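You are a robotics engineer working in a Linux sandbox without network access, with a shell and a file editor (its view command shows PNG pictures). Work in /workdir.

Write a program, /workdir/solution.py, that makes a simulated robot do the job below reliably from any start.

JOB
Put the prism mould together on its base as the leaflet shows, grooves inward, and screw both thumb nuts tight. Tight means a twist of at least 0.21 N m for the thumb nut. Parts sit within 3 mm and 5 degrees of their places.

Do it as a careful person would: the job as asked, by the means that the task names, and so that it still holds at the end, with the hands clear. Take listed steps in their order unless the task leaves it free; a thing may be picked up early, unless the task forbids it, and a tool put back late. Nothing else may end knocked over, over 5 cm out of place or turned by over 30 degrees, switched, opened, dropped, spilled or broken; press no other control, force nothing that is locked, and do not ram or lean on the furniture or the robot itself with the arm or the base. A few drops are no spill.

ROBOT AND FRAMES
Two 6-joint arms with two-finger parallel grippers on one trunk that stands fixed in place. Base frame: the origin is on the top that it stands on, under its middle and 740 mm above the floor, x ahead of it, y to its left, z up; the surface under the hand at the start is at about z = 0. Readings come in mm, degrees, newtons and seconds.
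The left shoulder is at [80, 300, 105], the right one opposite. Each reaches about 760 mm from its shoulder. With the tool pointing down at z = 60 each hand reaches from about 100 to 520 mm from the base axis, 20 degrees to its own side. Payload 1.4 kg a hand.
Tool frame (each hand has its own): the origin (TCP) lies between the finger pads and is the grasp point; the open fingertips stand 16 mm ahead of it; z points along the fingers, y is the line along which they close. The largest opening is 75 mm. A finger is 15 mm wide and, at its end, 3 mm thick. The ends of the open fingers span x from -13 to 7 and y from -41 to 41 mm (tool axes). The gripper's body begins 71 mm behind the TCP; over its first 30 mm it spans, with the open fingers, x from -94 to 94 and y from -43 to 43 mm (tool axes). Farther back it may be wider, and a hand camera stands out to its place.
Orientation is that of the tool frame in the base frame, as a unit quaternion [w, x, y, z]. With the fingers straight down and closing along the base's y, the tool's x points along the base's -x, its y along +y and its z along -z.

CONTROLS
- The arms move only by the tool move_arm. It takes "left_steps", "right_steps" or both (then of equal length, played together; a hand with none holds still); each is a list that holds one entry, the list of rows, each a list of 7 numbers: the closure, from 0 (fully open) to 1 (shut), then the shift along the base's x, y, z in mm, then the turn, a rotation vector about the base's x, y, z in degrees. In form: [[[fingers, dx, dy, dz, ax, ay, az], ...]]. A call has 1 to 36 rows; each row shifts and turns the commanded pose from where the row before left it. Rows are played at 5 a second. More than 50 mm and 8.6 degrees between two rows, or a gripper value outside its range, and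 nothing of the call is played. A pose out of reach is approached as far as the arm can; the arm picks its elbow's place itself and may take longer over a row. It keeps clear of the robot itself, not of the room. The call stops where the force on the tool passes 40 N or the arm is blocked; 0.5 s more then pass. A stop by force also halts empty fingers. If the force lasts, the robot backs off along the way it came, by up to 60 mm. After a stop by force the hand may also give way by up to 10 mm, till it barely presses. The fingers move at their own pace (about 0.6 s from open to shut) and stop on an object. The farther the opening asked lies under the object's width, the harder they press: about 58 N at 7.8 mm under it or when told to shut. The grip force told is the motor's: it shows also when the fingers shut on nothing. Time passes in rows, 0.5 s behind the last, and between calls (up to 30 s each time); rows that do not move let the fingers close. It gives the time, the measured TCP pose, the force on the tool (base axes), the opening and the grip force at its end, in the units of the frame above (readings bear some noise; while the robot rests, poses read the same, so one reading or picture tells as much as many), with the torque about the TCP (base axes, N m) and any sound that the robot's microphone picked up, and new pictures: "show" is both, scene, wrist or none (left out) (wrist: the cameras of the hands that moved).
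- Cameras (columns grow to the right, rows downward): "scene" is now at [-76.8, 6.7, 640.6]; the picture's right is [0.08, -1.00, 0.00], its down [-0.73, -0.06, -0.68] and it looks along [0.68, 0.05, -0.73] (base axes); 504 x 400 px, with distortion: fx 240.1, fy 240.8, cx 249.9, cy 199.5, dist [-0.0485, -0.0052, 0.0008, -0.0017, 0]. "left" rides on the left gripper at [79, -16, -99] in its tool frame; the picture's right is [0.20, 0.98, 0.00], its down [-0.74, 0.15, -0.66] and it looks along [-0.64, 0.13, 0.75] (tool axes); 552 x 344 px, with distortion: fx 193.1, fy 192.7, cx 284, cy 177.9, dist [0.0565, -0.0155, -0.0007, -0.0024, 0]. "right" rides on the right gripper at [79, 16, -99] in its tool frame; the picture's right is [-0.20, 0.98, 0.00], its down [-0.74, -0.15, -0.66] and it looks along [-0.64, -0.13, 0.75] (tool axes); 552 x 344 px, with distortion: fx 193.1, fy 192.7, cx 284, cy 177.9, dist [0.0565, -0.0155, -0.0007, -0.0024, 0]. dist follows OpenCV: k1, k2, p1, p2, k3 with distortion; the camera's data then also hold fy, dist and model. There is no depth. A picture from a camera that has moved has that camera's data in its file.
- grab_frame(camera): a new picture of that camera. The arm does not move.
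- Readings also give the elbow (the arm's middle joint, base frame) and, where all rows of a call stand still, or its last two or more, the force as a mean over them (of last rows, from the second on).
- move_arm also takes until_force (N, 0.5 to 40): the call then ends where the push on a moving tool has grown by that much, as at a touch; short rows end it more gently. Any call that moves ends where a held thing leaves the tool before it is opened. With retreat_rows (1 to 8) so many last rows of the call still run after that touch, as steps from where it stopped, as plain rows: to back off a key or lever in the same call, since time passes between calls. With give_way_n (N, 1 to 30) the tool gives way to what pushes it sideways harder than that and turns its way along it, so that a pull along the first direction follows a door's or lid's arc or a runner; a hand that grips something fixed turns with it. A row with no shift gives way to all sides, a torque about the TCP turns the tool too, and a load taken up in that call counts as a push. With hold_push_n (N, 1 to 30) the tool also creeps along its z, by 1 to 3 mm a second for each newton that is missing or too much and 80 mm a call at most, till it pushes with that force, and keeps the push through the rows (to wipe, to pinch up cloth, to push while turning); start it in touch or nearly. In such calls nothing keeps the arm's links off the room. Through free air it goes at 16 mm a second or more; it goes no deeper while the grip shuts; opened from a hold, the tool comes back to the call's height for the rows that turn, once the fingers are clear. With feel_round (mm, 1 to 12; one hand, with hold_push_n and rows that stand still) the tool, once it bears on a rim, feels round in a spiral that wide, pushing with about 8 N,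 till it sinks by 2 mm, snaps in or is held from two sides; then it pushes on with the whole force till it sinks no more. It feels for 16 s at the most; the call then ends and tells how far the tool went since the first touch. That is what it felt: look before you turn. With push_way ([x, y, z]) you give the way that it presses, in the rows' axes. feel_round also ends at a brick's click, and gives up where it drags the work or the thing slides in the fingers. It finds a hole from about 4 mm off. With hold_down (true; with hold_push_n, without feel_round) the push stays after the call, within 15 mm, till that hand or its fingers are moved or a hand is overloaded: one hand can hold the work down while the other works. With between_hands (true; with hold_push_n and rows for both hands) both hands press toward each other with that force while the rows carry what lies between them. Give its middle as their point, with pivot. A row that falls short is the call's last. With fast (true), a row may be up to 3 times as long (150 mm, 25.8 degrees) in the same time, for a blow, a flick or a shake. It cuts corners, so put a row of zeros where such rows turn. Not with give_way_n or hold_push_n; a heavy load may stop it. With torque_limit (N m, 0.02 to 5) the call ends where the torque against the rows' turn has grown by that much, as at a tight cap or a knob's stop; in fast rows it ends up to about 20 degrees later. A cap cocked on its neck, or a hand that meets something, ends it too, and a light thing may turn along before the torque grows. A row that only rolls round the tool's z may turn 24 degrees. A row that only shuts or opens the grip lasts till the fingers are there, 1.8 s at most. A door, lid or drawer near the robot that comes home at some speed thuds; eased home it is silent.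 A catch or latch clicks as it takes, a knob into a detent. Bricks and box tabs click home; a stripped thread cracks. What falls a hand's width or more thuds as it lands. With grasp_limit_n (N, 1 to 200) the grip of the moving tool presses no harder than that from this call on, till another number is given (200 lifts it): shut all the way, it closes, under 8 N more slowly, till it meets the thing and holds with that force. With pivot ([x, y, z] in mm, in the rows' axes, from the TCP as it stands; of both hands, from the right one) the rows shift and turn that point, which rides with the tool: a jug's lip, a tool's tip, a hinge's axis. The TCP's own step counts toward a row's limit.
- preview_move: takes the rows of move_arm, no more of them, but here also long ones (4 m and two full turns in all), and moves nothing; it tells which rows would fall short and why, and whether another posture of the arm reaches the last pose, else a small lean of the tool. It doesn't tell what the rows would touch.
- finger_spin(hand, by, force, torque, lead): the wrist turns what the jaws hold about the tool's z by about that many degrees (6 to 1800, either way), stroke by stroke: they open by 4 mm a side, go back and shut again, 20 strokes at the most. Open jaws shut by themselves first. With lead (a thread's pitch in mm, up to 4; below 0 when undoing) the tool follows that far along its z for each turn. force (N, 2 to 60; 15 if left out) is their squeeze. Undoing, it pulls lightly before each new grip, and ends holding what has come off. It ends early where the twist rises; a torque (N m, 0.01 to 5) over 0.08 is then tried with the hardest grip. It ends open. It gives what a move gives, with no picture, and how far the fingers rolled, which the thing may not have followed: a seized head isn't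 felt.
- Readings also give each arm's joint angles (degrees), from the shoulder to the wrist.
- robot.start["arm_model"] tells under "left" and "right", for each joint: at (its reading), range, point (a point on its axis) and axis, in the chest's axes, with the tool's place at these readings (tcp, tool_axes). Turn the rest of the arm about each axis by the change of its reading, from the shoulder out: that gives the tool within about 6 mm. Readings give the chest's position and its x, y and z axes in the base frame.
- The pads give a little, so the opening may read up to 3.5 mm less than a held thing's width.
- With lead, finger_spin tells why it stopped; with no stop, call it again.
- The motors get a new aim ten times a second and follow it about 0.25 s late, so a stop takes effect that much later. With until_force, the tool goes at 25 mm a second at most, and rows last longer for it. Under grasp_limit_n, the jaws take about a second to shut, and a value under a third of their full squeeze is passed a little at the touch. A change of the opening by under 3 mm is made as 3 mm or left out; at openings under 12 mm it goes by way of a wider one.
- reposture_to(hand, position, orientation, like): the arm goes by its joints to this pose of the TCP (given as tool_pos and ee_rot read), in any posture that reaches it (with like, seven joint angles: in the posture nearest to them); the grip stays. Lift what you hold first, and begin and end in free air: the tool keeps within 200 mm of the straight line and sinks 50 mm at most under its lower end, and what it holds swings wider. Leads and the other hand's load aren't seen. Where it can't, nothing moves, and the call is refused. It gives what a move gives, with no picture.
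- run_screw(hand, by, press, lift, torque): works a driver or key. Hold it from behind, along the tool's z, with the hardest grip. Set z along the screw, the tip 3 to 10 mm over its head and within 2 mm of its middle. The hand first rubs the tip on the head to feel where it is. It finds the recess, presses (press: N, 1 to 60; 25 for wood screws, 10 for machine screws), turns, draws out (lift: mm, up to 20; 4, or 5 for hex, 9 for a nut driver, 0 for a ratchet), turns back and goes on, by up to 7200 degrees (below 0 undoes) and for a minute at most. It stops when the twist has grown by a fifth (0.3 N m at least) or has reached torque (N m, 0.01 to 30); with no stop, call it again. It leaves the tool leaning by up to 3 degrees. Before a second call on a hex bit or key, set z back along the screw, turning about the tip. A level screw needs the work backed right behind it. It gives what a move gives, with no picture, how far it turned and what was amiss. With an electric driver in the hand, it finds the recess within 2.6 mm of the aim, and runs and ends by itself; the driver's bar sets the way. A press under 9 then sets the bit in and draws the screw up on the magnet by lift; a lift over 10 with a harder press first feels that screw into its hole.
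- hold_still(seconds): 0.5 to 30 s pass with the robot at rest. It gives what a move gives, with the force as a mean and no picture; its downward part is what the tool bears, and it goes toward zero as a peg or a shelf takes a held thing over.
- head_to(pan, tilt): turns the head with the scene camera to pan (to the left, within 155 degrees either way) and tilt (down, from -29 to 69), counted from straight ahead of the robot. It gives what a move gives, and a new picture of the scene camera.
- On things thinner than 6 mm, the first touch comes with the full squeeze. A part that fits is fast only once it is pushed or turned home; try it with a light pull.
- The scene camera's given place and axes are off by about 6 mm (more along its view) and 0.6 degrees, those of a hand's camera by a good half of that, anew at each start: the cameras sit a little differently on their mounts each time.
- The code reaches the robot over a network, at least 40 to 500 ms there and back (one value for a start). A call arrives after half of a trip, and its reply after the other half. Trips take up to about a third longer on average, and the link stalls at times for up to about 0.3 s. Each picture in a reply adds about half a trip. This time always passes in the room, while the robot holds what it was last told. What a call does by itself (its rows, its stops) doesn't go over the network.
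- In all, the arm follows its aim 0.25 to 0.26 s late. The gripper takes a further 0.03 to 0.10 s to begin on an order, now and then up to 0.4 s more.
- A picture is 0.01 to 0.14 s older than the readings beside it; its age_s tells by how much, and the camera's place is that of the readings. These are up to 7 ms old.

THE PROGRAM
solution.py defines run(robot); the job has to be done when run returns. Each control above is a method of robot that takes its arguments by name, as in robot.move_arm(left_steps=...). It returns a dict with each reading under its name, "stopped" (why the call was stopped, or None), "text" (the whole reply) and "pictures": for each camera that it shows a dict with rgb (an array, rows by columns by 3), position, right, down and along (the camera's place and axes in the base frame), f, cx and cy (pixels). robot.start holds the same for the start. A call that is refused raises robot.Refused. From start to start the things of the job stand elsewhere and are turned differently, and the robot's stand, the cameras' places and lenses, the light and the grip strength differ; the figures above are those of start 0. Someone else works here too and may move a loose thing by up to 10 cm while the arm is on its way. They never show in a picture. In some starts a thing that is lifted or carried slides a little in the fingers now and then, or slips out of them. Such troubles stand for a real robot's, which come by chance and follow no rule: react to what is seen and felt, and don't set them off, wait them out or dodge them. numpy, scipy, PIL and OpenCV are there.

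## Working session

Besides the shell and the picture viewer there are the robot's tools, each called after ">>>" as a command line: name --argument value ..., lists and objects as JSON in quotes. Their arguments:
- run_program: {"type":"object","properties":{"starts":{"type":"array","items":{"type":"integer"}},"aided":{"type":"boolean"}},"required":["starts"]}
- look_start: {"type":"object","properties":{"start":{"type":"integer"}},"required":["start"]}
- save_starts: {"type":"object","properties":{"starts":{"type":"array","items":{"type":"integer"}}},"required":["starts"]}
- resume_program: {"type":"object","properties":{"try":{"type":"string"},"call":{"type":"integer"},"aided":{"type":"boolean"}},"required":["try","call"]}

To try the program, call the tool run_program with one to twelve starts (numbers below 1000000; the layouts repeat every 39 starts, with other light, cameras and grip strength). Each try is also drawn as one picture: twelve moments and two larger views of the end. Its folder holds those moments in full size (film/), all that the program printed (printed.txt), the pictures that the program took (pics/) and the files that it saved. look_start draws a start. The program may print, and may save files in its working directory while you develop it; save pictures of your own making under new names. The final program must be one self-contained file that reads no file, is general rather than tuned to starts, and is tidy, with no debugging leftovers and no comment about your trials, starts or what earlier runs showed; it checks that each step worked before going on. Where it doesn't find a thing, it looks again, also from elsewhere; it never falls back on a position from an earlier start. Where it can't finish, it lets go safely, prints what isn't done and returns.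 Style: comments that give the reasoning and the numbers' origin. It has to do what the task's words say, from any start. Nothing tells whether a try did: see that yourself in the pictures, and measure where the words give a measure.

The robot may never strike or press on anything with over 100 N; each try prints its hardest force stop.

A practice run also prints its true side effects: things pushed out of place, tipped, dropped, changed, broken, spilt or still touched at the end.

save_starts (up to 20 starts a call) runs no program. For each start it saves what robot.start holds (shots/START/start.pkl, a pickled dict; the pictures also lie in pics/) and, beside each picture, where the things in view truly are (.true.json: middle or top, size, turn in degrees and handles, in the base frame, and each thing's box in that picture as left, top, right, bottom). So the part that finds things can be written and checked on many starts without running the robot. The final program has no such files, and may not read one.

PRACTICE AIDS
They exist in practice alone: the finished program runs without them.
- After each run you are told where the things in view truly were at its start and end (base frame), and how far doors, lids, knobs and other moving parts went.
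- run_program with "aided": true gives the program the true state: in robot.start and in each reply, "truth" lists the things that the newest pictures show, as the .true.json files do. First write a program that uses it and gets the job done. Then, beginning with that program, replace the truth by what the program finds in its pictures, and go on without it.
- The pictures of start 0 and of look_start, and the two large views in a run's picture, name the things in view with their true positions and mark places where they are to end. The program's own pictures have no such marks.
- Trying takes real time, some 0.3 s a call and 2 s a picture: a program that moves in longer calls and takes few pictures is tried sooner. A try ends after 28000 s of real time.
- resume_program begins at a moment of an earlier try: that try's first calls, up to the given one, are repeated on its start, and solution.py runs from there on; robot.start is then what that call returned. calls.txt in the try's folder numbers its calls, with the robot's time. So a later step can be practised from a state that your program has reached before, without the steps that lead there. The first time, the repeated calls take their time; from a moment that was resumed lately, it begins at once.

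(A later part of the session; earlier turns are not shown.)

```bash
cd /workdir; cat src/f_job.py
```

```text
# ---------------------------------------------------------------------------- ways to hold a part

def grip(x, y, z, yaw, lean):
    """A tool pose in a part's frame; `lean` tilts the hand toward its camera's side."""
    return upright(x, y, z, yaw) @ FINGERS_DOWN @ pose(rotation=turn((0, -lean, 0)))


def bar_grips(shifts, leans, x=0.0, top=WALL_HEIGHT, yaws=(0,)):
    """Grips across a bar, 8 mm under its top and shifted along it toward the camera, with costs."""
    return [(upright(x, yaw=yaw) @ grip(-shift, 0, top - 8, 0, lean), cost + abs(lean - leans[0]) / 10)
            for yaw in yaws for shift, cost in shifts.items() for lean in leans]


def flat_grips(side):
    """Grips on the edges of a fallen bar, by the half that will lie away from the other hand.

    It is only 10 mm high, so the fingertips go right down to the floor.
    """
    return [(grip(-shift * side, 0, 16 + abs(lean) / 7, yaw, lean), (shift - 15 + abs(lean)) / 5)
            for yaw in (0, 180) for shift in (15, 35) for lean in (0, 12, -12)]


def leaning_grip(height, yaw, lean):
    """A grip that points at a ring's middle, at that height, and keeps the fingertips off the floor."""
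    return grip(0, 0, height, yaw, lean) @ upright(z=-max(9, (18 - height) / np.cos(lean * RAD)))


def tipping_grips(height, by_ends=False):
    """Grips on a toppled ring, best with the fingers pointing away from its top.

    The camera lets the hand lean by 40 degrees and its heel by 30 the other way. By its ends it can only be moved.
    """
    ways = [(180, 40, 0), (0, -30, 0), (180, 25, 3), (0, -15, 3), (0, 0, 8), (180, 0, 10)] + [(90, 0, 14), (270, 0, 14)] * by_ends
    return [(leaning_grip(height, yaw, lean), cost) for yaw, lean, cost in ways]


def rough_grips(kind):
    """All the grips that will do just to move a part out of a tight spot."""
    if kind in TOPPLED:
        return flat_grips(1) + flat_grips(-1)
    if kind in RINGS:
        return HANDLING[kind].grips + [(leaning_grip(11, 0, lean), 3) for lean in (25, 40, -15, -30)]
    if kind == 'hopper':
        return HANDLING[kind].grips
    return bar_grips({0: 0, 20: 1, -20: 1, 45: 3, -45: 3}, (0, 10, -10, 20, 30), yaws=(0, 180))


class Handling:
    def __init__(self, weight, width, spare, grips, turns, entry, end=(0, 0, 0)):
        self.weight = weight    # from how far it pulls the arm down
        self.width = width      # between the pads
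        self.spare = spare      # room left on each side while the fingers go down over it
        self.grips = grips      # tool poses in the part's frame, with costs
        self.turns = turns      # turns about its upright axis that leave it the same
        self.entry = entry      # how far above its seat it meets what guides it
        self.end = end          # one of the two points of its underside that have to go in


ANY_TURN = range(0, 360, 10)
HANDLING = {
    # The fingers must pass beside the stud, so a plate is held 17 mm past its middle.
    'plate': Handling(7.2, 12, 9, bar_grips({-17: 0, 45: 4}, (0, -5, 5, 10, 15, 20), yaws=(0, 180)),
                      [0], FENCE_TOP - BASE_TOP, (95, 0, 0)),
    # Held toward the camera, a wall shows it the end that goes into the groove.
    'wall': Handling(5.2, 10, 9, bar_grips({20: 0, 10: 0.5, 30: 0.5, 0: 1.5}, (5, 0, 10, 15, 20, 25, 30)),
                     [0, 180], WALL_HEIGHT, (83, 0, 0)),
    'hopper': Handling(5.5, 5, 9, bar_grips({15: 0, 0: 0.5, 30: 1}, (20, 10, 15, 25, 30, 35, 40), 25, HOPPER_HEIGHT, (90, -90)),
                       [0, 180], STUD_TOP - BASE_TOP - WALL_HEIGHT, (0, STUD_Y, 0)),
    # The fingertips stand 16 mm ahead of the tool's origin, so they end 3 mm above a ring's underside.
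    'collar': Handling(0.5, 22, 8, [(grip(0, 0, 20, 0, lean), lean / 10) for lean in (0, 10, 20)], ANY_TURN,
                       STUD_TOP - BASE_TOP - WALL_HEIGHT - EAR_HEIGHT),
    'nut': Handling(0.7, 27.5, 8, [(grip(0, 0, 19, 0, 0), 0)], ANY_TURN,
                    STUD_TOP - BASE_TOP - WALL_HEIGHT - EAR_HEIGHT - COLLAR_HEIGHT - THREAD),
    'fallen wall': Handling(5.2, 40, 4.5, None, [0], 0, (83, 0, 0)),
    'supine plate': Handling(7.2, 40, 4.5, None, [0], 0, (95, 0, 0)),
    'prone plate': Handling(7.2, 40, 4.5, None, [0], 0, (95, 0, 0)),
    'fallen collar': Handling(0.5, 23, 7, tipping_grips(11, by_ends=True), [0, 180], 0),
    'fallen nut': Handling(0.7, 27.5, 8, tipping_grips(13.8), [0], 0),
    'upturned nut': Handling(0.7, 27.5, 8, tipping_grips(5.4), ANY_TURN, 0),
}
# A bar is taken from the other hand well to one side of it, and leaning, since it is held high.
OFFERED_GRIPS = bar_grips({40: 0, 30: 1}, (25, 20, 30), yaws=(0, 180))

# What may have happened to a thing since it was last seen (see View.correct).
PUSHED = (6, 6, 0, 0, 0, 3)             # on the table
SLID = (4, 0.1, 4, 0.3, 4, 0.3)         # between the pads, in tool axes
SHIFTED = (4, 2, 3, 1.5, 2, 1)          # on the base
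TWIST = 0.45            # N m above what is read while the nut runs free: the 0.21 asked, and room for error
ROUND_NUT = 44.0        # the opening at which the fingers go round a nut
NUT_SEAT = BASE_TOP + WALL_HEIGHT + EAR_HEIGHT + COLLAR_HEIGHT
MAST = np.array([(0, 0, z, 55) for z in range(0, 300, 20)])      # the robot keeps its hands out of these balls
SCREWED = (0, 0, 3, 0, 0, 0)            # on a stud
PLAY = (0.6, 0.6, 0.02, 0.1, 0.1, 0.3)  # what a seat leaves open


def rests(shape, T, others):
    """Whether a shape at T lies on the table, a tray's 12 mm rim or other things, as far as one view tells heights."""
    points = np.vstack([carry(thing.pose, thing.shape.point) for thing in others])
    under = (np.abs(carry(inv(T), points)[:, :2]) < np.abs(shape.point[:, :2]).max(0) + 8).all(1)
    return -12 < carry(T, shape.point)[:, 2].min() < points[under, 2].max(initial=12) + 12


def drawn_in(T):
    """For a level hand, the pose 100 mm back with the fingers down. Swung while level, it would sweep far out."""
    return pose(T[:3, 3] - 100 * T[:3, 2], turn(90 * np.cross(T[:3, 2], (0, 0, -1))) @ T[:3, :3])


# ---------------------------------------------------------------------------- the job

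class Job:
    def __init__(self, robot):
        self.robot, self.belief = robot, Belief()
        self.left, self.right = self.arms = [Arm(robot, name, self.belief) for name in ('left', 'right')]
        self.scene = Thing(self.belief, 'camera', camera_pose(robot.start['pictures']['scene']), (5, 4, 5, 0.4, 0.4, 0.4))
        self.parts = [Thing(self.belief, kind, np.eye(4), np.zeros(6)) for kind in LOOKS for _ in range(LOOKS[kind].count)]
        self.base, self.lost = self.parts[0], set(self.parts)
        self.doubtful = set()                   # parts that may have been dropped or knocked over
        self.probe = Thing(self.belief, None, np.eye(4), np.zeros(6))       # stands in for one of them while it is sought
        self.failures = []                      # the parts that could not be picked up, with the grips tried
        self.placed = {}                        # the parts by their steps
        self.homes, self.origins = {}, {}       # where each part was first taken from, and where last
        self.out = set(self.arms)               # the arms that are not parked
        self.bare_spots = []
        for arm in self.arms:
            View(robot.start['pictures'][arm.name], arm.camera, []).correct([[arm.fingers]])

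    @property
    def things(self):
        """The parts whose places are known."""
        return [part for part in self.parts if part not in self.lost and part.parent not in self.lost]

    def other(self, arm):
        return self.right if arm is self.left else self.left

    # ---- seeing

    def view(self, arm):
        view = View(arm.picture(), arm.camera, self.things)
        for piece in gripper_pieces(arm.opening):
            view.block(carry(inv(arm.camera.local), piece), 3)
        return view

    def look(self, arm, jolts=()):
        """Takes a picture with this hand and corrects the belief; gives the things that it showed."""
        for thing in self.things:
            if thing.parent is None:
                self.belief.loosen(thing.slot, (0.05, 0.05, 0, 0, 0, 0.02))
        mould = [self.base, *self.placed.values()]
        groups = [mould] + [[thing] for thing in self.things if thing not in mould]
        groups = [group for group in groups if norm(group[0].pose[:2, 3] - arm.pose[:2, 3]) < 160 + 40 * (group is mould)]
        if arm.opening > FULL_OPENING - 0.6 and arm.closure == 0:
            groups.append([arm.fingers])
        return self.view(arm).correct(groups, jolts)

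    def see(self, arm, jolts):
        """A look that has to show all these things."""
        found = self.look(arm, jolts)
        for thing in jolts:
            if thing not in found or thing.marks > 15 and thing.match < thing.enough:
                if thing.parent is self.base and thing not in self.placed.values():
                    self.lost.add(thing)
                raise Trouble(f'the {thing.kind} is not where it was expected')

    def take_up(self, view, part, T, depth, tilt):
        """Takes a part that has been found at T as known, with that much doubt about its height and tilt."""
        b = self.belief
        self.lost.discard(part)
        view.things = self.things
        part.put(T, (4, 4, 0, 0, 0, 2))
        if part.kind == 'plate':
            view.face(part)
        # Fitted from a wide doubt, its place gets tied to the camera's error.
        b.loosen(part.slot, (15, 15, depth, tilt, tilt, 0))
        b.x, b.P = view.fit([part], b.x, (2.5, 2))[:2]
        b.loosen(part.slot, (1.5, 1.5, depth / 5, tilt / 2, tilt / 2, 0.7))
        print('found', part.kind, part.pose[:3, 3], round(yaw_of(part.pose), 1), 'tilt', turn_vector(part.pose[:3, :3] @ turn((0, 0, -yaw_of(part.pose))))[:2])

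    def search(self, view):
        """Takes up those of the lost parts that this view shows standing upright."""
        search = Search(view)
        search.cover(self.things)
        for kind in LOOKS:
            missing = [part for part in self.parts if part in self.lost and role(part.kind) == kind]
            finds = list(itertools.islice(search.find(kind), len(missing)))
            moves = np.reshape([norm((T - part.pose)[:2, 3]) for T in finds for part in missing], (len(finds), len(missing)))
            for i, j in zip(*linear_sum_assignment(np.sqrt(moves))):        # most parts are where they were
                T, part = finds[i], missing[j]
                if part is self.base:       # it looks the same both ways round, but the parts on it are counted from one end
                    T = T @ upright(yaw=180 * (T[:3, 0] @ part.pose[:3, 0] < 0))
                elif self.base not in self.lost and (np.abs((inv(self.base.pose) @ T)[:2, 3]) < BASE_SIZE).all():
                    T = lifted(T, BASE_TOP - T[2, 3])
                part.kind = kind
                self.take_up(view, part, T, 0.02 if part is self.base else 0.3, 0.01)
                search.cover(self.things)
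        return search

    def hunt(self, view, part):
        """Tries every way in which a part may lie under the hand; gives whether one of them shows."""
        name, probe, eye = role(part.kind), self.probe, view.camera.pose[:3, 3]
        others = [thing for thing in self.things if thing is not part]
        search, view.things = Search(view), others
        search.cover([thing for thing in others if role(thing.kind) == name])
        search.explain(others)
        tilt, best = 0.5 if name in RINGS else 4, (0, None, None)
        if part not in self.lost:       # what is believed already has a head start
            view.things = [*others, part]
            best = (1.3 * merit(view.best_fit([part]), 0.62), None, None)
        view.things = [*others, probe]
        for probe.kind, T in search.candidates(name, view.camera.parent.pose[:2, 3]):
            probe.put(T, (2, 2, 2, tilt, tilt, 12 if probe.kind in ('fallen collar', 'fallen nut') else 2))
            probe.loosen_along((T[:3, 3] - eye) * 12 / (eye[2] - T[2, 3]))
            fit = view.best_fit([probe])
            T = view.camera.pose @ inv(view.camera.frame(fit.x)[0]) @ probe.frame(fit.x)[0]
            if merit(fit) > best[0] and rests(probe.shape, T, others):
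                best = merit(fit), probe.kind, T
        score, kind, T = best
        print('hunt', name, round(score, 1), kind)
        if kind in TOPPLED and name not in RINGS:
            # A bar doesn't swap ends as it falls. A wall's ends are alike, but its top falls away from where it stood.
            was, now = part.pose @ TOPPLED.get(part.kind, np.eye(4)), T @ TOPPLED[kind]
            if (now[:3, 2] @ (T - was)[:3, 3] if part.kind == 'wall' else now[:3, 0] @ was[:3, 0]) < 0:
                T = T @ upright(yaw=180)
        if kind:
            part.kind = kind
            self.take_up(view, part, T, 12, tilt)
        return score > 0

    def examine(self, part, lead=None):
        """Looks down on where a part is thought to be. A find counts once it holds from another side."""
        kind, last, lost = part.kind, part.pose, part in self.lost
        spot = last[:2, 3] if lead is None else lead
        for pan in (0, 60, -60, 30, -30):
            arm = min(self.arms, key=lambda arm: norm(spot - arm.points[0, :2]))
            x, y = spot - arm.points[0, :2]
            self.look_from(arm, self.beside(arm, np.arctan2(y, x) / RAD * arm.side, np.clip(np.hypot(x, y), 160, 370))
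                           @ upright(yaw=pan * arm.side))
            self.look(arm)
            believed, before = part not in self.lost and part.kind, part.pose
            if self.hunt(self.view(arm), part):
                spot = part.pose[:2, 3]
                if part.kind == believed and norm((part.pose - before)[:3, 3]) < 12:
                    return
            elif pan == -60 and not believed:
                break
        part.kind = kind
        part.put(last, (4, 4, 0.3, 0.01, 0.01, 2))
        if lost:
            self.lost.add(part)

    def survey(self):
        """Finds all loose parts afresh, with the arms out of the way; the hands look for what stays hidden."""
        self.park(*self.arms)
        loose = {part for part in self.things if part.parent is None}
        self.lost |= loose
        picture = self.robot.grab_frame(camera='scene')['pictures']['scene']
        search = self.search(View(picture, self.scene, self.things))
        self.bare_spots = list(search.bare_spots())
        self.doubtful |= loose & self.lost - {self.base}
        for arm in self.arms:
            if self.base not in self.lost:      # the base's known shape shows how far the arm's readings are off
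                self.look_from(arm, self.base.pose @ upright(-50, 60 * arm.side))
                self.see(arm, {self.base: PUSHED})
        for part in self.parts:
            if part in self.doubtful and self.base not in self.lost:
                self.examine(part)
                for lead in search.leads(role(part.kind)) if part in self.lost else []:
< truncated lines 268-565 >
...ath
        raise Trouble('a nut is out of reach')

    def stroke(self, arm, nut, step):
        """The part of the arc that still lies ahead of the hand."""
        path = self.arc(arm, nut, step)
        return path[arm.clockwise * (path[:, 5] - arm.joints[5]) > 0]

    def reach_round(self, arm, nut):
        """Puts the fingers round a nut on its stud, wide open at first: friction can take them 9 mm aside."""
        arm.closure = 1 - (ROUND_NUT + 14) / FULL_OPENING
        self.park(self.other(arm))
        self.travel(arm, lifted(arm.poses_at(self.arc(arm, nut)[:1])[0], 35))
        self.see(arm, {self.base: PUSHED, nut: SCREWED})
        arm.move(arm.poses_at(self.arc(arm, nut)[:1])[0], speed=40)
        arm.closure = 1 - ROUND_NUT / FULL_OPENING

    def wind_back(self, arm, nut):
        """Takes the open fingers round the nut to where a stroke begins, and centres them."""
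        path = self.arc(arm, nut)
        arm.follow([*path[arm.clockwise * (path[:, 5] - arm.joints[5]) < 0][::-1], path[0]])
        self.see(arm, {self.base: PUSHED, nut: SCREWED})
        for _ in range(3):
            if not arm.inch(arm.poses_at(self.arc(arm, nut)[:1])[0], np.zeros(3), 0, hover=0, tolerance=1.5):
                break
        print('  stroke', len(path), 'nut', nut.local[2, 3], 'off', step_between(arm.pose, nut.pose)[:3])

    def end_stroke(self, arm, nut, start):
        """Lets go of the nut, which has followed the last joint since that stood at `start`; gives the angle."""
        angle = arm.clockwise * (arm.joints[5] - start)
        nut.anchor = lifted(nut.anchor, -angle / 360 * PITCH)
        self.belief.loosen(nut.slot, (0.05, 0.05, 0.2, 0, 0, 0))
        arm.closure = 1 - ROUND_NUT / FULL_OPENING
        arm.relax()
        return angle

    def run_down(self, side):
        """Screws a nut down to just above its collar.

        Tightened alone, it would tip the hopper about the end plate and lift the other ear off.
        """
        arm, nut = self.left if side > 0 else self.right, self.placed['nut', side]
        self.reach_round(arm, nut)
        idle, turned = [], 0.0
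        for _ in range(60):
            self.wind_back(arm, nut)
            left = nut.local[2, 3] - NUT_SEAT - 0.65
            if left < 0.2:
                arm.idle_twist = np.median(idle or [arm.idle_twist])
                return
            if left > THREAD + 3 - turned / 360 * PITCH * 0.7:      # it lags far behind its thread
                break
            self.grasp(arm, nut, 20)
            start = arm.joints[5]
            if arm.follow(self.stroke(arm, nut, 7.5)[:int(left / PITCH * 360 / 7.5)], free=False, torque_limit=0.3):
                idle.append(arm.twist())
            print('    w', arm.opening, arm.reply[arm.name + '_force'], arm.reply[arm.name + '_torque'], arm.lag)
            turned += self.end_stroke(arm, nut, start)
        raise Trouble('a nut does not go down its thread')

    def tighten(self, arm, nut):
        """Turns a nut on till it takes the twist.

        Against a tight nut, the soft wrist builds up 0.14 N m for each degree. So the steps are
        short enough to read the twist after each of them and stop in time.
        """
        self.reach_round(arm, nut)
        for _ in range(6):
            self.wind_back(arm, nut)
            self.grasp(arm, nut)
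            start, twist, path = arm.joints[5], 0, self.stroke(arm, nut, 1.25)
            while twist < TWIST and len(path) > 3:
                path = path[3 if twist < 0.15 else 1:]
                arm.follow(path[:1], free=False)
                twist = arm.twist() - arm.idle_twist
                print('    twist', round(twist, 2), arm.lag, round(arm.joints[5], 1), arm.opening)
            print('TIGHT', arm.name, self.end_stroke(arm, nut, start))
            if twist >= TWIST:
                arm.move(lifted(arm.pose, 35), speed=50)
                if abs(nut.local[2, 3] - NUT_SEAT) > 2.5:
                    raise Trouble('a nut has jammed before reaching its collar')
                return
        raise Trouble('a nut does not get tight')

    # ---- the steps

    def seat(self, step):
        """Where the part of this step belongs, in the base's frame."""
        kind, where = step
        if kind == 'plate':         # its grooves, on its -y side, face the middle
            return upright(0, where * PLATE_Y, BASE_TOP, 90 - 90 * where)
        if kind == 'wall':          # between the grooves' floors, as the plates truly stand in their holders
            a, b = (carry(self.placed['plate', side].local, (where * side, -2, 0)) for side in (1, -1))
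            return upright(*(a + b)[:2] / 2, BASE_TOP, np.arctan2(a[1] - b[1], a[0] - b[0]) / RAD)
        below = {'hopper': 0, 'collar': EAR_HEIGHT, 'nut': EAR_HEIGHT + COLLAR_HEIGHT + THREAD}[kind]
        return upright(0, where * STUD_Y, BASE_TOP + WALL_HEIGHT + below)

    def sits(self, part, step):
        """Whether the part is in the place of this step, within the task's 3 mm and 5 degrees (as far as can be seen)."""
        misses = [step_between(self.base.pose @ self.seat(step) @ upright(yaw=yaw), part.pose) for yaw in HANDLING[step[0]].turns]
        return part.kind == step[0] and any(norm(m[:2]) < 3 and abs(m[2]) < 3.5 and norm(m[3:5]) < 5 > abs(m[5]) for m in misses)

    def held_out(self, arm):
        """The pose in which a level hand offers a fallen bar: top up, clear of the studs, in the other hand's reach."""
        spot = np.array([260, -70 * arm.side, 163])
        x, y, _ = spot - arm.points[0]
        return upright(*spot, np.arctan2(y, x) / RAD - 90) @ pose(rotation=turn((90, 0, 0)))

    def stand_for(self, arm, part):
        """Where a hand can stand a bar that it has from the other one.

        A wall has room where that hand found its plate. A plate goes across the empty base, beside the studs,
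        from where a quarter turn either way takes it to a seat.
        """
        if part.kind == 'wall':
            return self.origins[self.placed['plate', arm.side]]
        spot = self.base.pose @ upright(-45, -25 * len(self.placed), BASE_TOP, 90)
        return spot @ upright(yaw=180 * (spot[1, 0] * arm.side * (part.pose[:3, 0] @ arm.pose[:3, 0]) < 0))

    def stand_up(self, part, plan):
        """Lifts a fallen bar by its edges and holds it out upright; gives the hand that is to take it.

        No hand can set it down that way, as one finger is then beneath it.
        """
        arm = plan.arm
        self.hover(part, plan)
        self.pick(part, plan)
        level = self.over(arm, self.held_out(arm), 0)
        self.travel(arm, drawn_in(level))
        arm.move(level)
        self.look(arm, {part: SLID})
        lying, part.kind = TOPPLED[part.kind], role(part.kind)
        self.origins[part] = self.origins[part] @ lying
        part.put(part.local @ lying, (3, 3, 3, 2, 2, 2), arm)
        return self.other(arm)

    def meeting_place(self, ring):
        """The bare spot at which both hands get round a ring most easily, also if it lands a little aside."""
        def cost(spot, room):
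            poses = [spot @ grip(0, 0, 19, yaw, 0) for yaw in ANY_TURN]
            strain = sum(self.strain(arm, ring, poses, 55, ROUND_NUT + 16).min() for arm in self.arms)
            return strain - room / 4 + abs(spot[1, 3]) / 50

        print('  spots', [(*spot[:2, 3].tolist(), round(float(room)), round(float(cost(spot, room)), 1)) for spot, room in self.bare_spots])
        return min(self.bare_spots, key=lambda bare: cost(*bare))[0]

    def turn_over(self, part):
        """Takes a toppled ring with the hand leaning one way, and lets it go leaning the other.

        A collar falls on its foot from 48 degrees on, a nut from 55, an upturned nut on its side from 66.
        """
        plan = self.easiest(part, [self.choose(arm, part) for arm in self.arms])
        self.hover(part, plan)
        self.pick(part, plan)
        self.set_down(plan.arm, self.meeting_place(part), (0, 40, 55, 62, 70, 76) if abs(plan.hold[1, 1]) > 0.9 else [0])
        self.lost.add(part)
        self.examine(part)
        if part in self.lost:
            raise Trouble(f'the {role(part.kind)} is not where it was put down')

    def make_easier(self, part, plans):
        """Moves a part if none of the plans suits where it lies; gives whether it did.

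        A ring goes to the meeting place, where both hands reach it, and anything else to its home.
        """
        if min(plan.cost for plan in plans) < 12 or part.parent in self.arms:
            return False
        spot = self.meeting_place(part) if part.kind in RINGS else self.homes.get(part, part.pose)
        if norm((part.pose - spot)[:2, 3]) < 30:
            return False
        plan = self.easiest(part, plans + [self.choose(arm, part, spot, 30, rough_grips(part.kind)) for arm in self.arms])
        if any(plan is direct for direct in plans):
            return False
        if self.hover(part, plan):
            self.pick(part, plan)
            self.set_down(plan.arm, spot)
        return True

    def fetch(self, part, step):
        """Picks up the part with a hand that can also put it in for this step; gives the plan."""
        kind, _ = step
        goal, rise, arms = self.base.pose @ self.seat(step), HANDLING[kind].entry + 12, self.arms
        for _ in range(7):
            if part.kind != kind and kind in RINGS:
                self.turn_over(part)
            elif part.kind != kind:
                plans = [self.choose(arm, part, self.held_out(arm), grips=flat_grips(arm.side)) for arm in arms]
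                if not self.make_easier(part, plans):
                    arms = [self.stand_up(part, self.easiest(part, plans))]
            elif kind == 'plate' and part.parent in self.arms:      # held as it is offered, it would not pass the stud
                plan = self.easiest(part, [self.choose(arms[0], part)])
                if self.hover(part, plan):
                    self.pick(part, plan)
                    self.set_down(plan.arm, self.origins[part])
                    arms = self.arms
            else:
                plans = [self.choose(arm, part, goal, rise) for arm in arms]
                if not self.make_easier(part, plans):
                    plan = self.easiest(part, plans)
                    if self.hover(part, plan):
                        self.pick(part, plan)
                        return plan
        raise Trouble(f'the {kind} does not get into a hand')

    def select(self, step):
        """The part to take next.

        What lies on the base or on other things goes first. A fallen one goes last, when its neighbours
        are out of the fingers' way, and so does one that can't be picked up for now.
        """
        loose = [part for part in self.things if role(part.kind) == step[0] and part not in self.placed.values()]
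        if not loose:
            raise Trouble(f'no {step[0]} is to be seen')
        goal, failed = self.base.pose @ self.seat(step), [part for part, *_ in self.failures]
        return min(loose, key=lambda part: (failed.count(part) // 2, part.pose[2, 3] < BASE_TOP - 2.5,
                                            part.kind in TOPPLED, norm((part.pose - goal)[:2, 3])))

    def look_across(self, plate, side):
        """Looks at a plate from the side. Seen along its length, it would not show that an end rests on its stop."""
        arm = self.left if side > 0 else self.right
        self.look_from(arm, self.base.pose @ upright(0, (PLATE_Y + 20) * side, 0, -90 * side))
        self.see(arm, {self.base: PUSHED, plate: SHIFTED})
        print('  across', step_between(self.seat(('plate', side)), plate.local), plate.match)

    def place(self, step):
        print('STEP', step)
        part = self.select(step)
        self.doubtful.add(part)
        if self.sits(part, step):       # it has dropped into its place
            part.put(self.seat(step), PLAY, self.base)
        else:
            plan = self.fetch(part, step)
            self.insert(plan.arm, part, lambda: self.seat(step) @ upright(yaw=plan.seat_turn))
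        if part.kind == 'plate':
            self.look_across(part, step[1])
        if not self.sits(part, step):
            raise Trouble(f'the {part.kind} does not sit in its place')
        self.doubtful.remove(part)
        self.placed[step] = part

    def recover(self):
        """Empties the hands and takes them up out of the way."""
        for arm in sorted(self.arms, key=lambda arm: arm.held is not None):
            part = arm.held
            if part and arm.opening > HANDLING[part.kind].width - 4.5:
                self.set_down(arm, self.origins[part])
            elif part:
                part.put(part.pose, np.zeros(6))
                self.lost.add(part)
                arm.held, arm.load = None, NO_LOAD
            elif arm.closure == 1:
                arm.set_opening(min(arm.opening + 16, FULL_OPENING))
            if arm in self.out:
                arm.move(lifted(arm.pose, max(125 - arm.pose[2, 3], 5)), speed=60)

    def persist(self, action):
        """Does a step; after a trouble it looks at everything afresh and tries again."""
        for attempt in range(8):
            try:
                if attempt or self.base in self.lost:
                    self.recover()
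                    self.survey()
                return action()
            except (Trouble, self.robot.Refused) as trouble:
                print('Trouble:', trouble)
        raise Trouble('eight attempts have failed')

    def tighten_both(self):
        """Tightening the second nut may ease the first, so that is tried again."""
        for arm in (self.left, self.right, self.left):
            self.tighten(arm, self.placed['nut', arm.side])

    def steps(self):
        for step in STEPS:
            yield f'put the {step[0]} at {step[1]} in its place', partial(self.place, step)
            if step[0] == 'nut':
                yield f'screw the nut at {step[1]} down', partial(self.run_down, step[1])
        yield 'tighten both nuts', self.tighten_both

    def assemble(self):
        steps = list(self.steps())
        try:
            while steps:
                self.persist(steps[0][1])
                steps.pop(0)
        except Trouble:
            print('Not done:', '; '.join(name for name, _ in steps))
        for _ in range(3):
            try:
                self.recover()
                return self.park(*self.arms)
            except (Trouble, self.robot.Refused) as trouble:
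                print('Trouble:', trouble)


# `over` is the lift from the grip that puts the fingertips level with the part's top.
Plan = namedtuple('Plan', 'cost arm number hold over pick_turn seat_turn')
STEPS = [('plate', 1), ('plate', -1), *(('wall', x) for x in GROOVES[::-1]), ('hopper', 0),
         ('collar', -1), ('collar', 1), ('nut', -1), ('nut', 1)]


def run(robot):
    Job(robot).assemble()
```

```bash
cd /workdir; sed -n 266,568p src/f_job.py
```

```text
                self.examine(part)
                for lead in search.leads(role(part.kind)) if part in self.lost else []:
                    if part in self.lost:
                        self.examine(part, lead)
        for pan, arm in itertools.product((0, -60, 45), self.arms):
            missing = [part for part in self.parts if part in self.lost]
            if missing:
                self.look_from(arm, self.beside(arm, pan))
                self.look(arm)
                self.search(self.view(arm))
                for part in missing:
                    if part in self.doubtful and self.base not in self.lost:
                        if part not in self.lost or self.hunt(self.view(arm), part):
                            self.examine(part)
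        if self.base in self.lost:
            raise Trouble('the base is not to be seen')

    def look_from(self, arm, spot):
        self.park(self.other(arm))
        arm.closure = 0.0
        self.travel(arm, lifted(spot, 135) @ FINGERS_DOWN)

    # ---- keeping clear

    def clearance(self, arm, poses, opening, without=None, load=None):
        """Distance, at each tool pose, between the hand (with its load) and the other parts' edges."""
        housing = carry(arm.camera.local, corners((-21, 21), (-21, 21), (-25, 0)))
        pieces = gripper_pieces(opening) + [housing, HEEL]
        if load:
            pieces += [carry(load.local, corners(*box.T)) for box in load.shape.boxes]
        hulls = [np.unique(ConvexHull(piece).equations.round(3), axis=0) for piece in pieces]
        others = [thing for thing in self.things if thing not in (without, load)]
        edges = [np.c_[carry(thing.pose, thing.shape.point), np.abs(thing.shape.radius)][::2] for thing in others]
        balls = np.vstack([MAST, *edges])
        points, radii = balls[:, :3], balls[:, 3]
        result = []
        for T in poses:
            near = norm(points - T[:3, 3], axis=1) < 190
            local = carry(inv(T), points[near])
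            gaps = [((local @ hull[:, :3].T + hull[:, 3]).max(1) - radii[near]).min(initial=99) for hull in hulls]
            result.append(min(*gaps, carry(T, np.vstack([housing, HEEL]))[:, 2].min() - TRAY_FLOOR))
        return np.array(result)

    def travel(self, arm, goal):
        """Goes up, across and down to `goal`, as low as leaves 15 mm of room on the way across."""
        if arm.pose[2, 2] > -0.5:
            arm.move(drawn_in(arm.pose))
        start, ways = arm.pose, []
        lowest = max(start[2, 3], goal[2, 3])
        for height in np.arange(lowest, max(lowest + 20, 220), 10):
            a, b = lifted(start, height - start[2, 3]), lifted(goal, height - goal[2, 3])
            across = arm.swing(a, b, 200)
            room = self.clearance(arm, arm.poses_at(across), arm.opening, load=arm.held).min()
            ways.append((min(room, 15) - 0.05 * height, a, across, b))      # beside the mast, height gains nothing
            if room > 15:
                break
        _, a, across, b = max(ways, key=lambda way: way[0])
        self.out.add(arm)
        arm.follow([*arm.line(start, a, 100), *across, *arm.line(b, goal, 100)])

    def beside(self, arm, pan, distance=215):
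        """A spot on the table near the arm's foot, turned outward by `pan` from straight ahead."""
        return pose(arm.points[0] * (1, 1, 0)) @ upright(yaw=pan * arm.side) @ upright(distance)

    def park(self, *arms):
        """Swings the hands out to their own sides, where they hide little and are in no one's way."""
        for arm in arms:
            if arm in self.out and not arm.held:
                self.travel(arm, lifted(self.beside(arm, 45), 135) @ FINGERS_DOWN)
                self.out.remove(arm)

    # ---- choosing a grip

    def strain(self, arm, part, poses, rise, opening):
        """Cost of working at each tool pose: joints near their limits, the hand near other things."""
        poses = np.array(poses)
        room = np.minimum(arm.room(poses), arm.room(lifted(poses, rise)))
        cost = np.maximum(4 - room, 0) + 10 * np.maximum(-room, 0)
        gap = self.clearance(arm, poses[room > -6], opening, without=part)
        cost[room > -6] += 0.5 * np.maximum(6 - gap, 0) + 5 * np.maximum(1.5 - gap, 0)
        return cost + np.abs(arm.joints_for(poses)[:, 5]) / 100

    def choose(self, arm, part, goal=None, rise=0, grips=None):
        """The grip, and the turns of the part and of its goal, with which both ends are easiest."""
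        how = HANDLING[part.kind]
        holds, own_costs = zip(*grips or (OFFERED_GRIPS if part.parent in self.arms else how.grips))
        costs = np.zeros((2, len(holds), len(how.turns)))
        for cost, T, up, spare in zip(costs, (part.pose, goal), (55, rise), (how.spare, 3)):
            if T is not None:
                poses = [T @ upright(yaw=yaw) @ hold for hold in holds for yaw in how.turns]
                cost.flat = self.strain(arm, part, poses, up, how.width + 2 * spare)
        total = costs.min(2).sum(0) + own_costs + [4 * self.failures.count((part, arm, k)) for k in range(len(holds))]
        k = total.argmin()
        print('choose', arm.name, part.kind, k, costs[0][k].min(), costs[1][k].min())
        over = part.shape.boxes[:, 1, 2].max() - holds[k][2, 3] + 16
        return Plan(total[k], arm, k, holds[k], over, *(how.turns[cost[k].argmin()] for cost in costs))

    def easiest(self, part, plans):
        plan = min(plans, key=lambda plan: plan.cost)
        if plan.cost > 60:
            self.failures.append((part, None, None))
            raise Trouble(f'no hand can take the {part.kind}')
        return plan

    # ---- picking up

    def grasp(self, arm, part, force=200):
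        arm.set_opening(0, grasp_limit_n=force)
        print('  closed', arm.opening, arm.reply[arm.name + '_grip_force'])
        if not -4 < arm.opening - HANDLING[part.kind].width < 2:
            raise Trouble(f'the fingers closed to {arm.opening:.0f} mm on the {part.kind}')

    def hover(self, part, plan):
        """Goes over a part and finds it from close by. Gives False if it faces the other way than planned."""
        arm = plan.arm
        part.anchor = part.anchor @ upright(yaw=plan.pick_turn)
        self.park(self.other(arm))
        arm.closure = 0.0
        self.failures.append((part, arm, plan.number))      # till the fingers have it
        self.travel(arm, lifted(part.pose @ plan.hold, plan.over + 35))
        if role(part.kind) in ('plate', 'wall'):      # pushed lengthwise, most of its edges would still match
            part.loosen_along(25 * part.local[:3, 0])
        self.see(arm, {part: PUSHED})
        if part.kind == 'plate' and self.view(arm).face(part):
            self.failures.pop()
            return False
        return True

    def pick(self, part, plan):
        how, arm, hold, over = HANDLING[part.kind], plan.arm, plan.hold, plan.over
        arm.closure = 1 - (how.width + 2 * how.spare) / FULL_OPENING
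        arm.move(lifted(part.pose @ hold, over + 6), speed=60)
        self.see(arm, {part: PUSHED})
        arm.move(part.pose @ hold, speed=50)
        self.see(arm, {part: PUSHED})
        for _ in range(4):
            if not arm.inch(part.pose @ hold, np.zeros(3), 40, hover=0, tolerance=1.0):
                break
        print('  grasp miss', step_between(arm.pose, part.pose @ hold))
        if norm(step_between(arm.pose, part.pose @ hold)[:3]) > 7:
            raise Trouble(f'the hand does not get round the {part.kind}')
        self.grasp(arm, part)
        self.failures.pop()
        giver = self.other(arm) if self.other(arm).held else None
        self.homes.setdefault(part, part.pose)
        self.origins[part] = self.stand_for(arm, part) if giver else part.pose
        # The pads centre it and square it up; along them it stays as it stood.
        part.hand_over(arm, (0.4, 3, 0.3, 2, 0.3, 2))
        part.constrain(inv(hold), (99, 0.3, 99, 0.6, 99, 0.4))
        arm.held, arm.load = part, (carry(part.local, (0, 0, part.shape.boxes[:, 1, 2].max() / 2)), how.weight)
        arm.band_doubt[:, 0, 0] += (0.03 * how.weight) ** 2
        if giver:
            giver.held, giver.load = None, NO_LOAD
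            giver.set_opening(FULL_OPENING)
            arm.relax()
            giver.move(giver.pose @ upright(z=-45), speed=40)
            self.park(giver)
        else:
            arm.move(lifted(arm.pose, 25), speed=50)
        self.see(arm, {part: SLID})
        print('  held', step_between(inv(hold), part.local), arm.reply[arm.name + '_force'])

    # ---- putting down

    def heights(self, part, goal):
        """How far the two ends of the part's underside are above their places."""
        ends = np.outer((1, -1), HANDLING[part.kind].end)
        return (carry(part.pose, ends) - carry(goal, ends))[:, 2]

    def over(self, arm, goal, height):
        """The tool pose that has the held part at `height` above its goal."""
        return lifted(goal, height) @ inv(arm.held.local)

    def line_up(self, arm, goal, entry):
        """Inches the held part over the mouth of its seat; gives how far that shifted it."""
        part, before = arm.held, arm.held.pose
        for tolerance in (0.5, 0.5, 0.5, 0.6, 0.6, 0.7, 0.7, 0.8, 0.9, 1.0):
            if not arm.inch(self.over(arm, goal, entry), part.local[:3, 3], norm(HANDLING[part.kind].end), 5, tolerance):
                break
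            print('     inch', step_between(lifted(goal, entry), part.pose), 'step', arm.last[0], 'short', arm.last[1])
        return norm(step_between(before, part.pose)[:3])

    def enter(self, arm, goal, jolts):
        """Lets the lined-up part into the mouth of its seat; gives whether both its ends are well inside."""
        part, entry = arm.held, HANDLING[arm.held.kind].entry
        for depth in (4, 9, 14):        # a loaded shoulder may stick
            arm.sink(part.local[:3, 3], self.heights(part, goal()).mean() - entry + depth)
            print('  touch', step_between(lifted(goal(), entry), part.pose))
            if self.heights(part, goal()).mean() < entry - 0.5:
                break
        for depth, give in ((13, 0.5), (19, 1.5)):      # pushed up at one end, it turns between the pads
            arm.move(self.over(arm, goal(), entry - depth), speed=25, free=False)
            self.belief.loosen(self.base.slot, (0.3, 0.3, 0, 0, 0, 0.1))
            self.belief.loosen(part.slot, (0.3, 0.1, 0.3, 0.3, 0.2, 0.2))
            part.loosen_along(about=(0, give, 0))
            self.see(arm, jolts)
            print('  entered', self.heights(part, goal()) - entry, step_between(goal(), part.pose), arm.reply[arm.name + '_force'])
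            inside = entry - self.heights(part, goal()).max()
            if not 1.5 < inside < 4.5:      # the lead-in is about 1.5 mm deep; short of that it rests on the rim
                break
        return inside >= 4.5

    def insert(self, arm, part, seat):
        """Lowers the held part into its seat, a function that gives its pose on the base."""
        how = HANDLING[part.kind]
        jolts = {self.base: PUSHED, part: SLID}

        def goal():
            return self.base.pose @ seat()

        aside = upright(15, -12 * np.sign(seat()[1, 3])) if part.kind == 'plate' else np.eye(4)
        self.travel(arm, self.over(arm, self.base.pose @ aside @ seat(), how.entry + 28))
        self.belief.loosen(part.slot, (0.7, 0.1, 0.7, 0.2, 0.7, 0.1))
        self.see(arm, jolts)
        arm.move(self.over(arm, goal(), how.entry + 7), speed=40)
        for _ in range(4):
            for _ in range(4):
                self.see(arm, jolts)
                print('  align', step_between(lifted(goal(), how.entry), part.pose), 'short', arm.last[1])
                if self.line_up(arm, goal(), how.entry) < 3:
                    break
            if self.enter(arm, goal, jolts):
                break
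            arm.move(self.over(arm, goal(), how.entry + 8), speed=40, free=False)
            arm.relax()
        else:
            raise Trouble(f'the {part.kind} does not go in')
        for _ in range(4):
            if self.lower(arm, goal()):
                break
            # It has caught on an edge or slid in the fingers; lifted a little, it can centre itself again.
            arm.move(self.over(arm, goal(), self.heights(part, goal()).max() + 4), speed=25)
            self.see(arm, jolts)
        else:
            raise Trouble(f'the {part.kind} does not go down to its seat')
        self.belief.loosen(self.base.slot, (0.5, 0.5, 0, 0, 0, 0.2))
        self.let_go(arm)
        part.put(seat(), PLAY, self.base)
        self.see(arm, {self.base: PUSHED, part: SHIFTED})
        print('  placed', step_between(seat(), part.local), part.match)

    def lower(self, arm, goal):
        """Lets the held part down till it stands; gives whether that is at its goal.

        The soft arm presses with 0.7 N per mm that it aims too deep. Under that push, the height
        as reckoned from the joints may be up to 6 mm too great; the look after letting go tells better.
        """
        part, height = arm.held, np.inf
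        for depth in (4, 9, 14):
            arm.move(self.over(arm, goal, -depth), speed=40, free=False)
            print('  down', self.heights(part, goal), step_between(goal, part.pose), arm.reply[arm.name + '_force'])
            before, height = height, self.heights(part, goal).max()
            if not 2 < height < 8 + depth / 2 or before - 0.5 < height:
                break
        return self.heights(part, goal).mean() < 8

    def let_go(self, arm):
        part = arm.held
        part.hand_over(None, (0.5, 0.5, 0.5, 0.5, 0.5, 0.3))
        arm.held, arm.load = None, NO_LOAD
        arm.relax()
        arm.set_opening(max(HANDLING[part.kind].width, arm.opening) + 8)
        arm.band_doubt[:, 0, 0] += (0.03 * HANDLING[part.kind].weight) ** 2
        arm.move(lifted(arm.pose, 35), speed=50)

    def set_down(self, arm, spot, tips=(0,)):
        """Puts the held part down, turned as suits the hand, and tipped about its y by the most that it can."""
        part, ways = arm.held, []
        for yaw, tip in itertools.product(ANY_TURN if role(part.kind) in RINGS else HANDLING[part.kind].turns, tips):
            T = pose(rotation=turn((0, -tip, 0)))
            ways.append((spot @ upright(z=-carry(T, part.shape.point)[:, 2].min() * bool(tip), yaw=yaw) @ T, -tip / 4))
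        goals, gains = zip(*ways)
        goal = goals[np.argmin(self.strain(arm, part, [self.over(arm, T, 0) for T in goals], 30, arm.opening + 8) + gains)]
        print('  set down', turn_vector(turn((0, 0, -yaw_of(goal))) @ goal[:3, :3]))
        self.park(self.other(arm))
        self.travel(arm, self.over(arm, goal, 25))
        self.look(arm, {part: SLID})
        arm.move(self.over(arm, goal, 6), speed=40)
        self.lower(arm, goal)
        self.let_go(arm)
        part.put(upright(*part.pose[:2, 3], spot[2, 3], yaw_of(part.pose)), (2, 2, 0.02, 0.01, 0.01, 1))

    # ---- screwing

    def arc(self, arm, nut, step=7.5):
        """Joint angles, `step` degrees apart, for a clockwise stroke about a nut.

        At long reach the wrist's limit cuts the circle into two arcs. The hand keeps to the one that
        it is in, and leans a little only if both are too short.
        """
        centre = upright(*nut.pose[:2, 3], NUT_SEAT + 18)
        q = arm.joints_for([centre @ upright(yaw=yaw) @ FINGERS_DOWN for yaw in np.arange(0, 360, step)], lean=True)
        q = q[np.argsort(arm.clockwise * q[:, 5])]
        lean, within = np.arccos(-arm.poses_at(q)[:, 2, 2].clip(-1, 1)) / RAD, np.abs(q[:, 5]) < arm.limits()[5, 1] - 0.5
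        for most in (0.3, 1.5, 3, 5):
            fits = within & (lean < most)
            arcs = [q[list(run)] for ok, run in itertools.groupby(range(len(q)), fits.__getitem__) if ok]
            path = max(arcs, key=lambda arc: len(arc) * step - 0.3 * np.abs(arc[:, 5] - arm.joints[5]).min(), default=[])
            if len(path) * step >= 60:
                return path
        raise Trouble('a nut is out of reach')

    def stroke(self, arm, nut, step):
```

```bash
cd /workdir; cat runs/039_start175/printed.txt; sed -n 435,500p runs/039_start175/calls.txt | cut -c1-220
```

```text
Trouble: the collar is not where it was expected
Trouble: stopped in row 5 (right hand): the held thing left the tool; the commanded pose is now the measured one
Trouble: the hand does not get round the nut
Trouble: the hand does not get round the nut
Trouble: the hand does not get round the nut
Trouble: the hand does not get round the nut
Trouble: the hand does not get round the nut
Trouble: the hand does not get round the nut
Trouble: a pose is out of reach
Not done: put the nut at 1 in its place; screw the nut at 1 down; tighten both nuts
435 1173.0 s move_arm
436 1184.0 s move_arm
437 1186.8 s move_arm
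438 1187.9 s move_arm
439 1190.8 s move_arm
440 1192.0 s move_arm
441 1194.5 s move_arm
442 1195.6 s move_arm
443 1198.4 s move_arm
444 1199.9 s move_arm
445 1202.0 s move_arm
446 1203.1 s move_arm
447 1205.8 s move_arm
448 1207.0 s reposture_to
449 1209.2 s move_arm
450 1211.9 s move_arm
451 1212.4 s grab_frame
452 1218.2 s move_arm
453 1219.3 s move_arm
454 1226.7 s move_arm
455 1232.0 s move_arm
456 1233.1 s move_arm
457 1238.9 s move_arm
458 1240.1 s move_arm
459 1241.8 s move_arm
460 1253.8 s move_arm
461 1254.9 s move_arm
462 1257.7 s move_arm
463 1258.8 s move_arm
464 1261.2 s move_arm
465 1262.3 s move_arm
466 1264.6 s move_arm
467 1266.3 s move_arm
468 1268.4 s move_arm
469 1270.2 s move_arm
470 1273.7 s move_arm
471 1277.8 s move_arm
472 1278.3 s grab_frame
473 1284.2 s move_arm
474 1285.3 s move_arm
475 1292.6 s move_arm
476 1297.9 s move_arm
477 1299.1 s move_arm
478 1305.2 s move_arm
479 1306.2 s move_arm
480 1307.9 s move_arm
481 1317.6 s move_arm
482 1318.8 s move_arm
483 1321.5 s move_arm
484 1322.6 s move_arm
485 1325.2 s move_arm
486 1326.3 s move_arm
487 1328.7 s move_arm
488 1330.4 s move_arm
489 1332.2 s move_arm
490 1334.3 s move_arm
491 1337.8 s move_arm
492 1340.5 s move_arm
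493 1340.9 s grab_frame
494 1346.7 s move_arm
495 1347.8 s move_arm
496 1354.6 s move_arm
497 1359.9 s move_arm
498 1361.0 s move_arm
499 1366.8 s move_arm
500 1368.0 s move_arm
```

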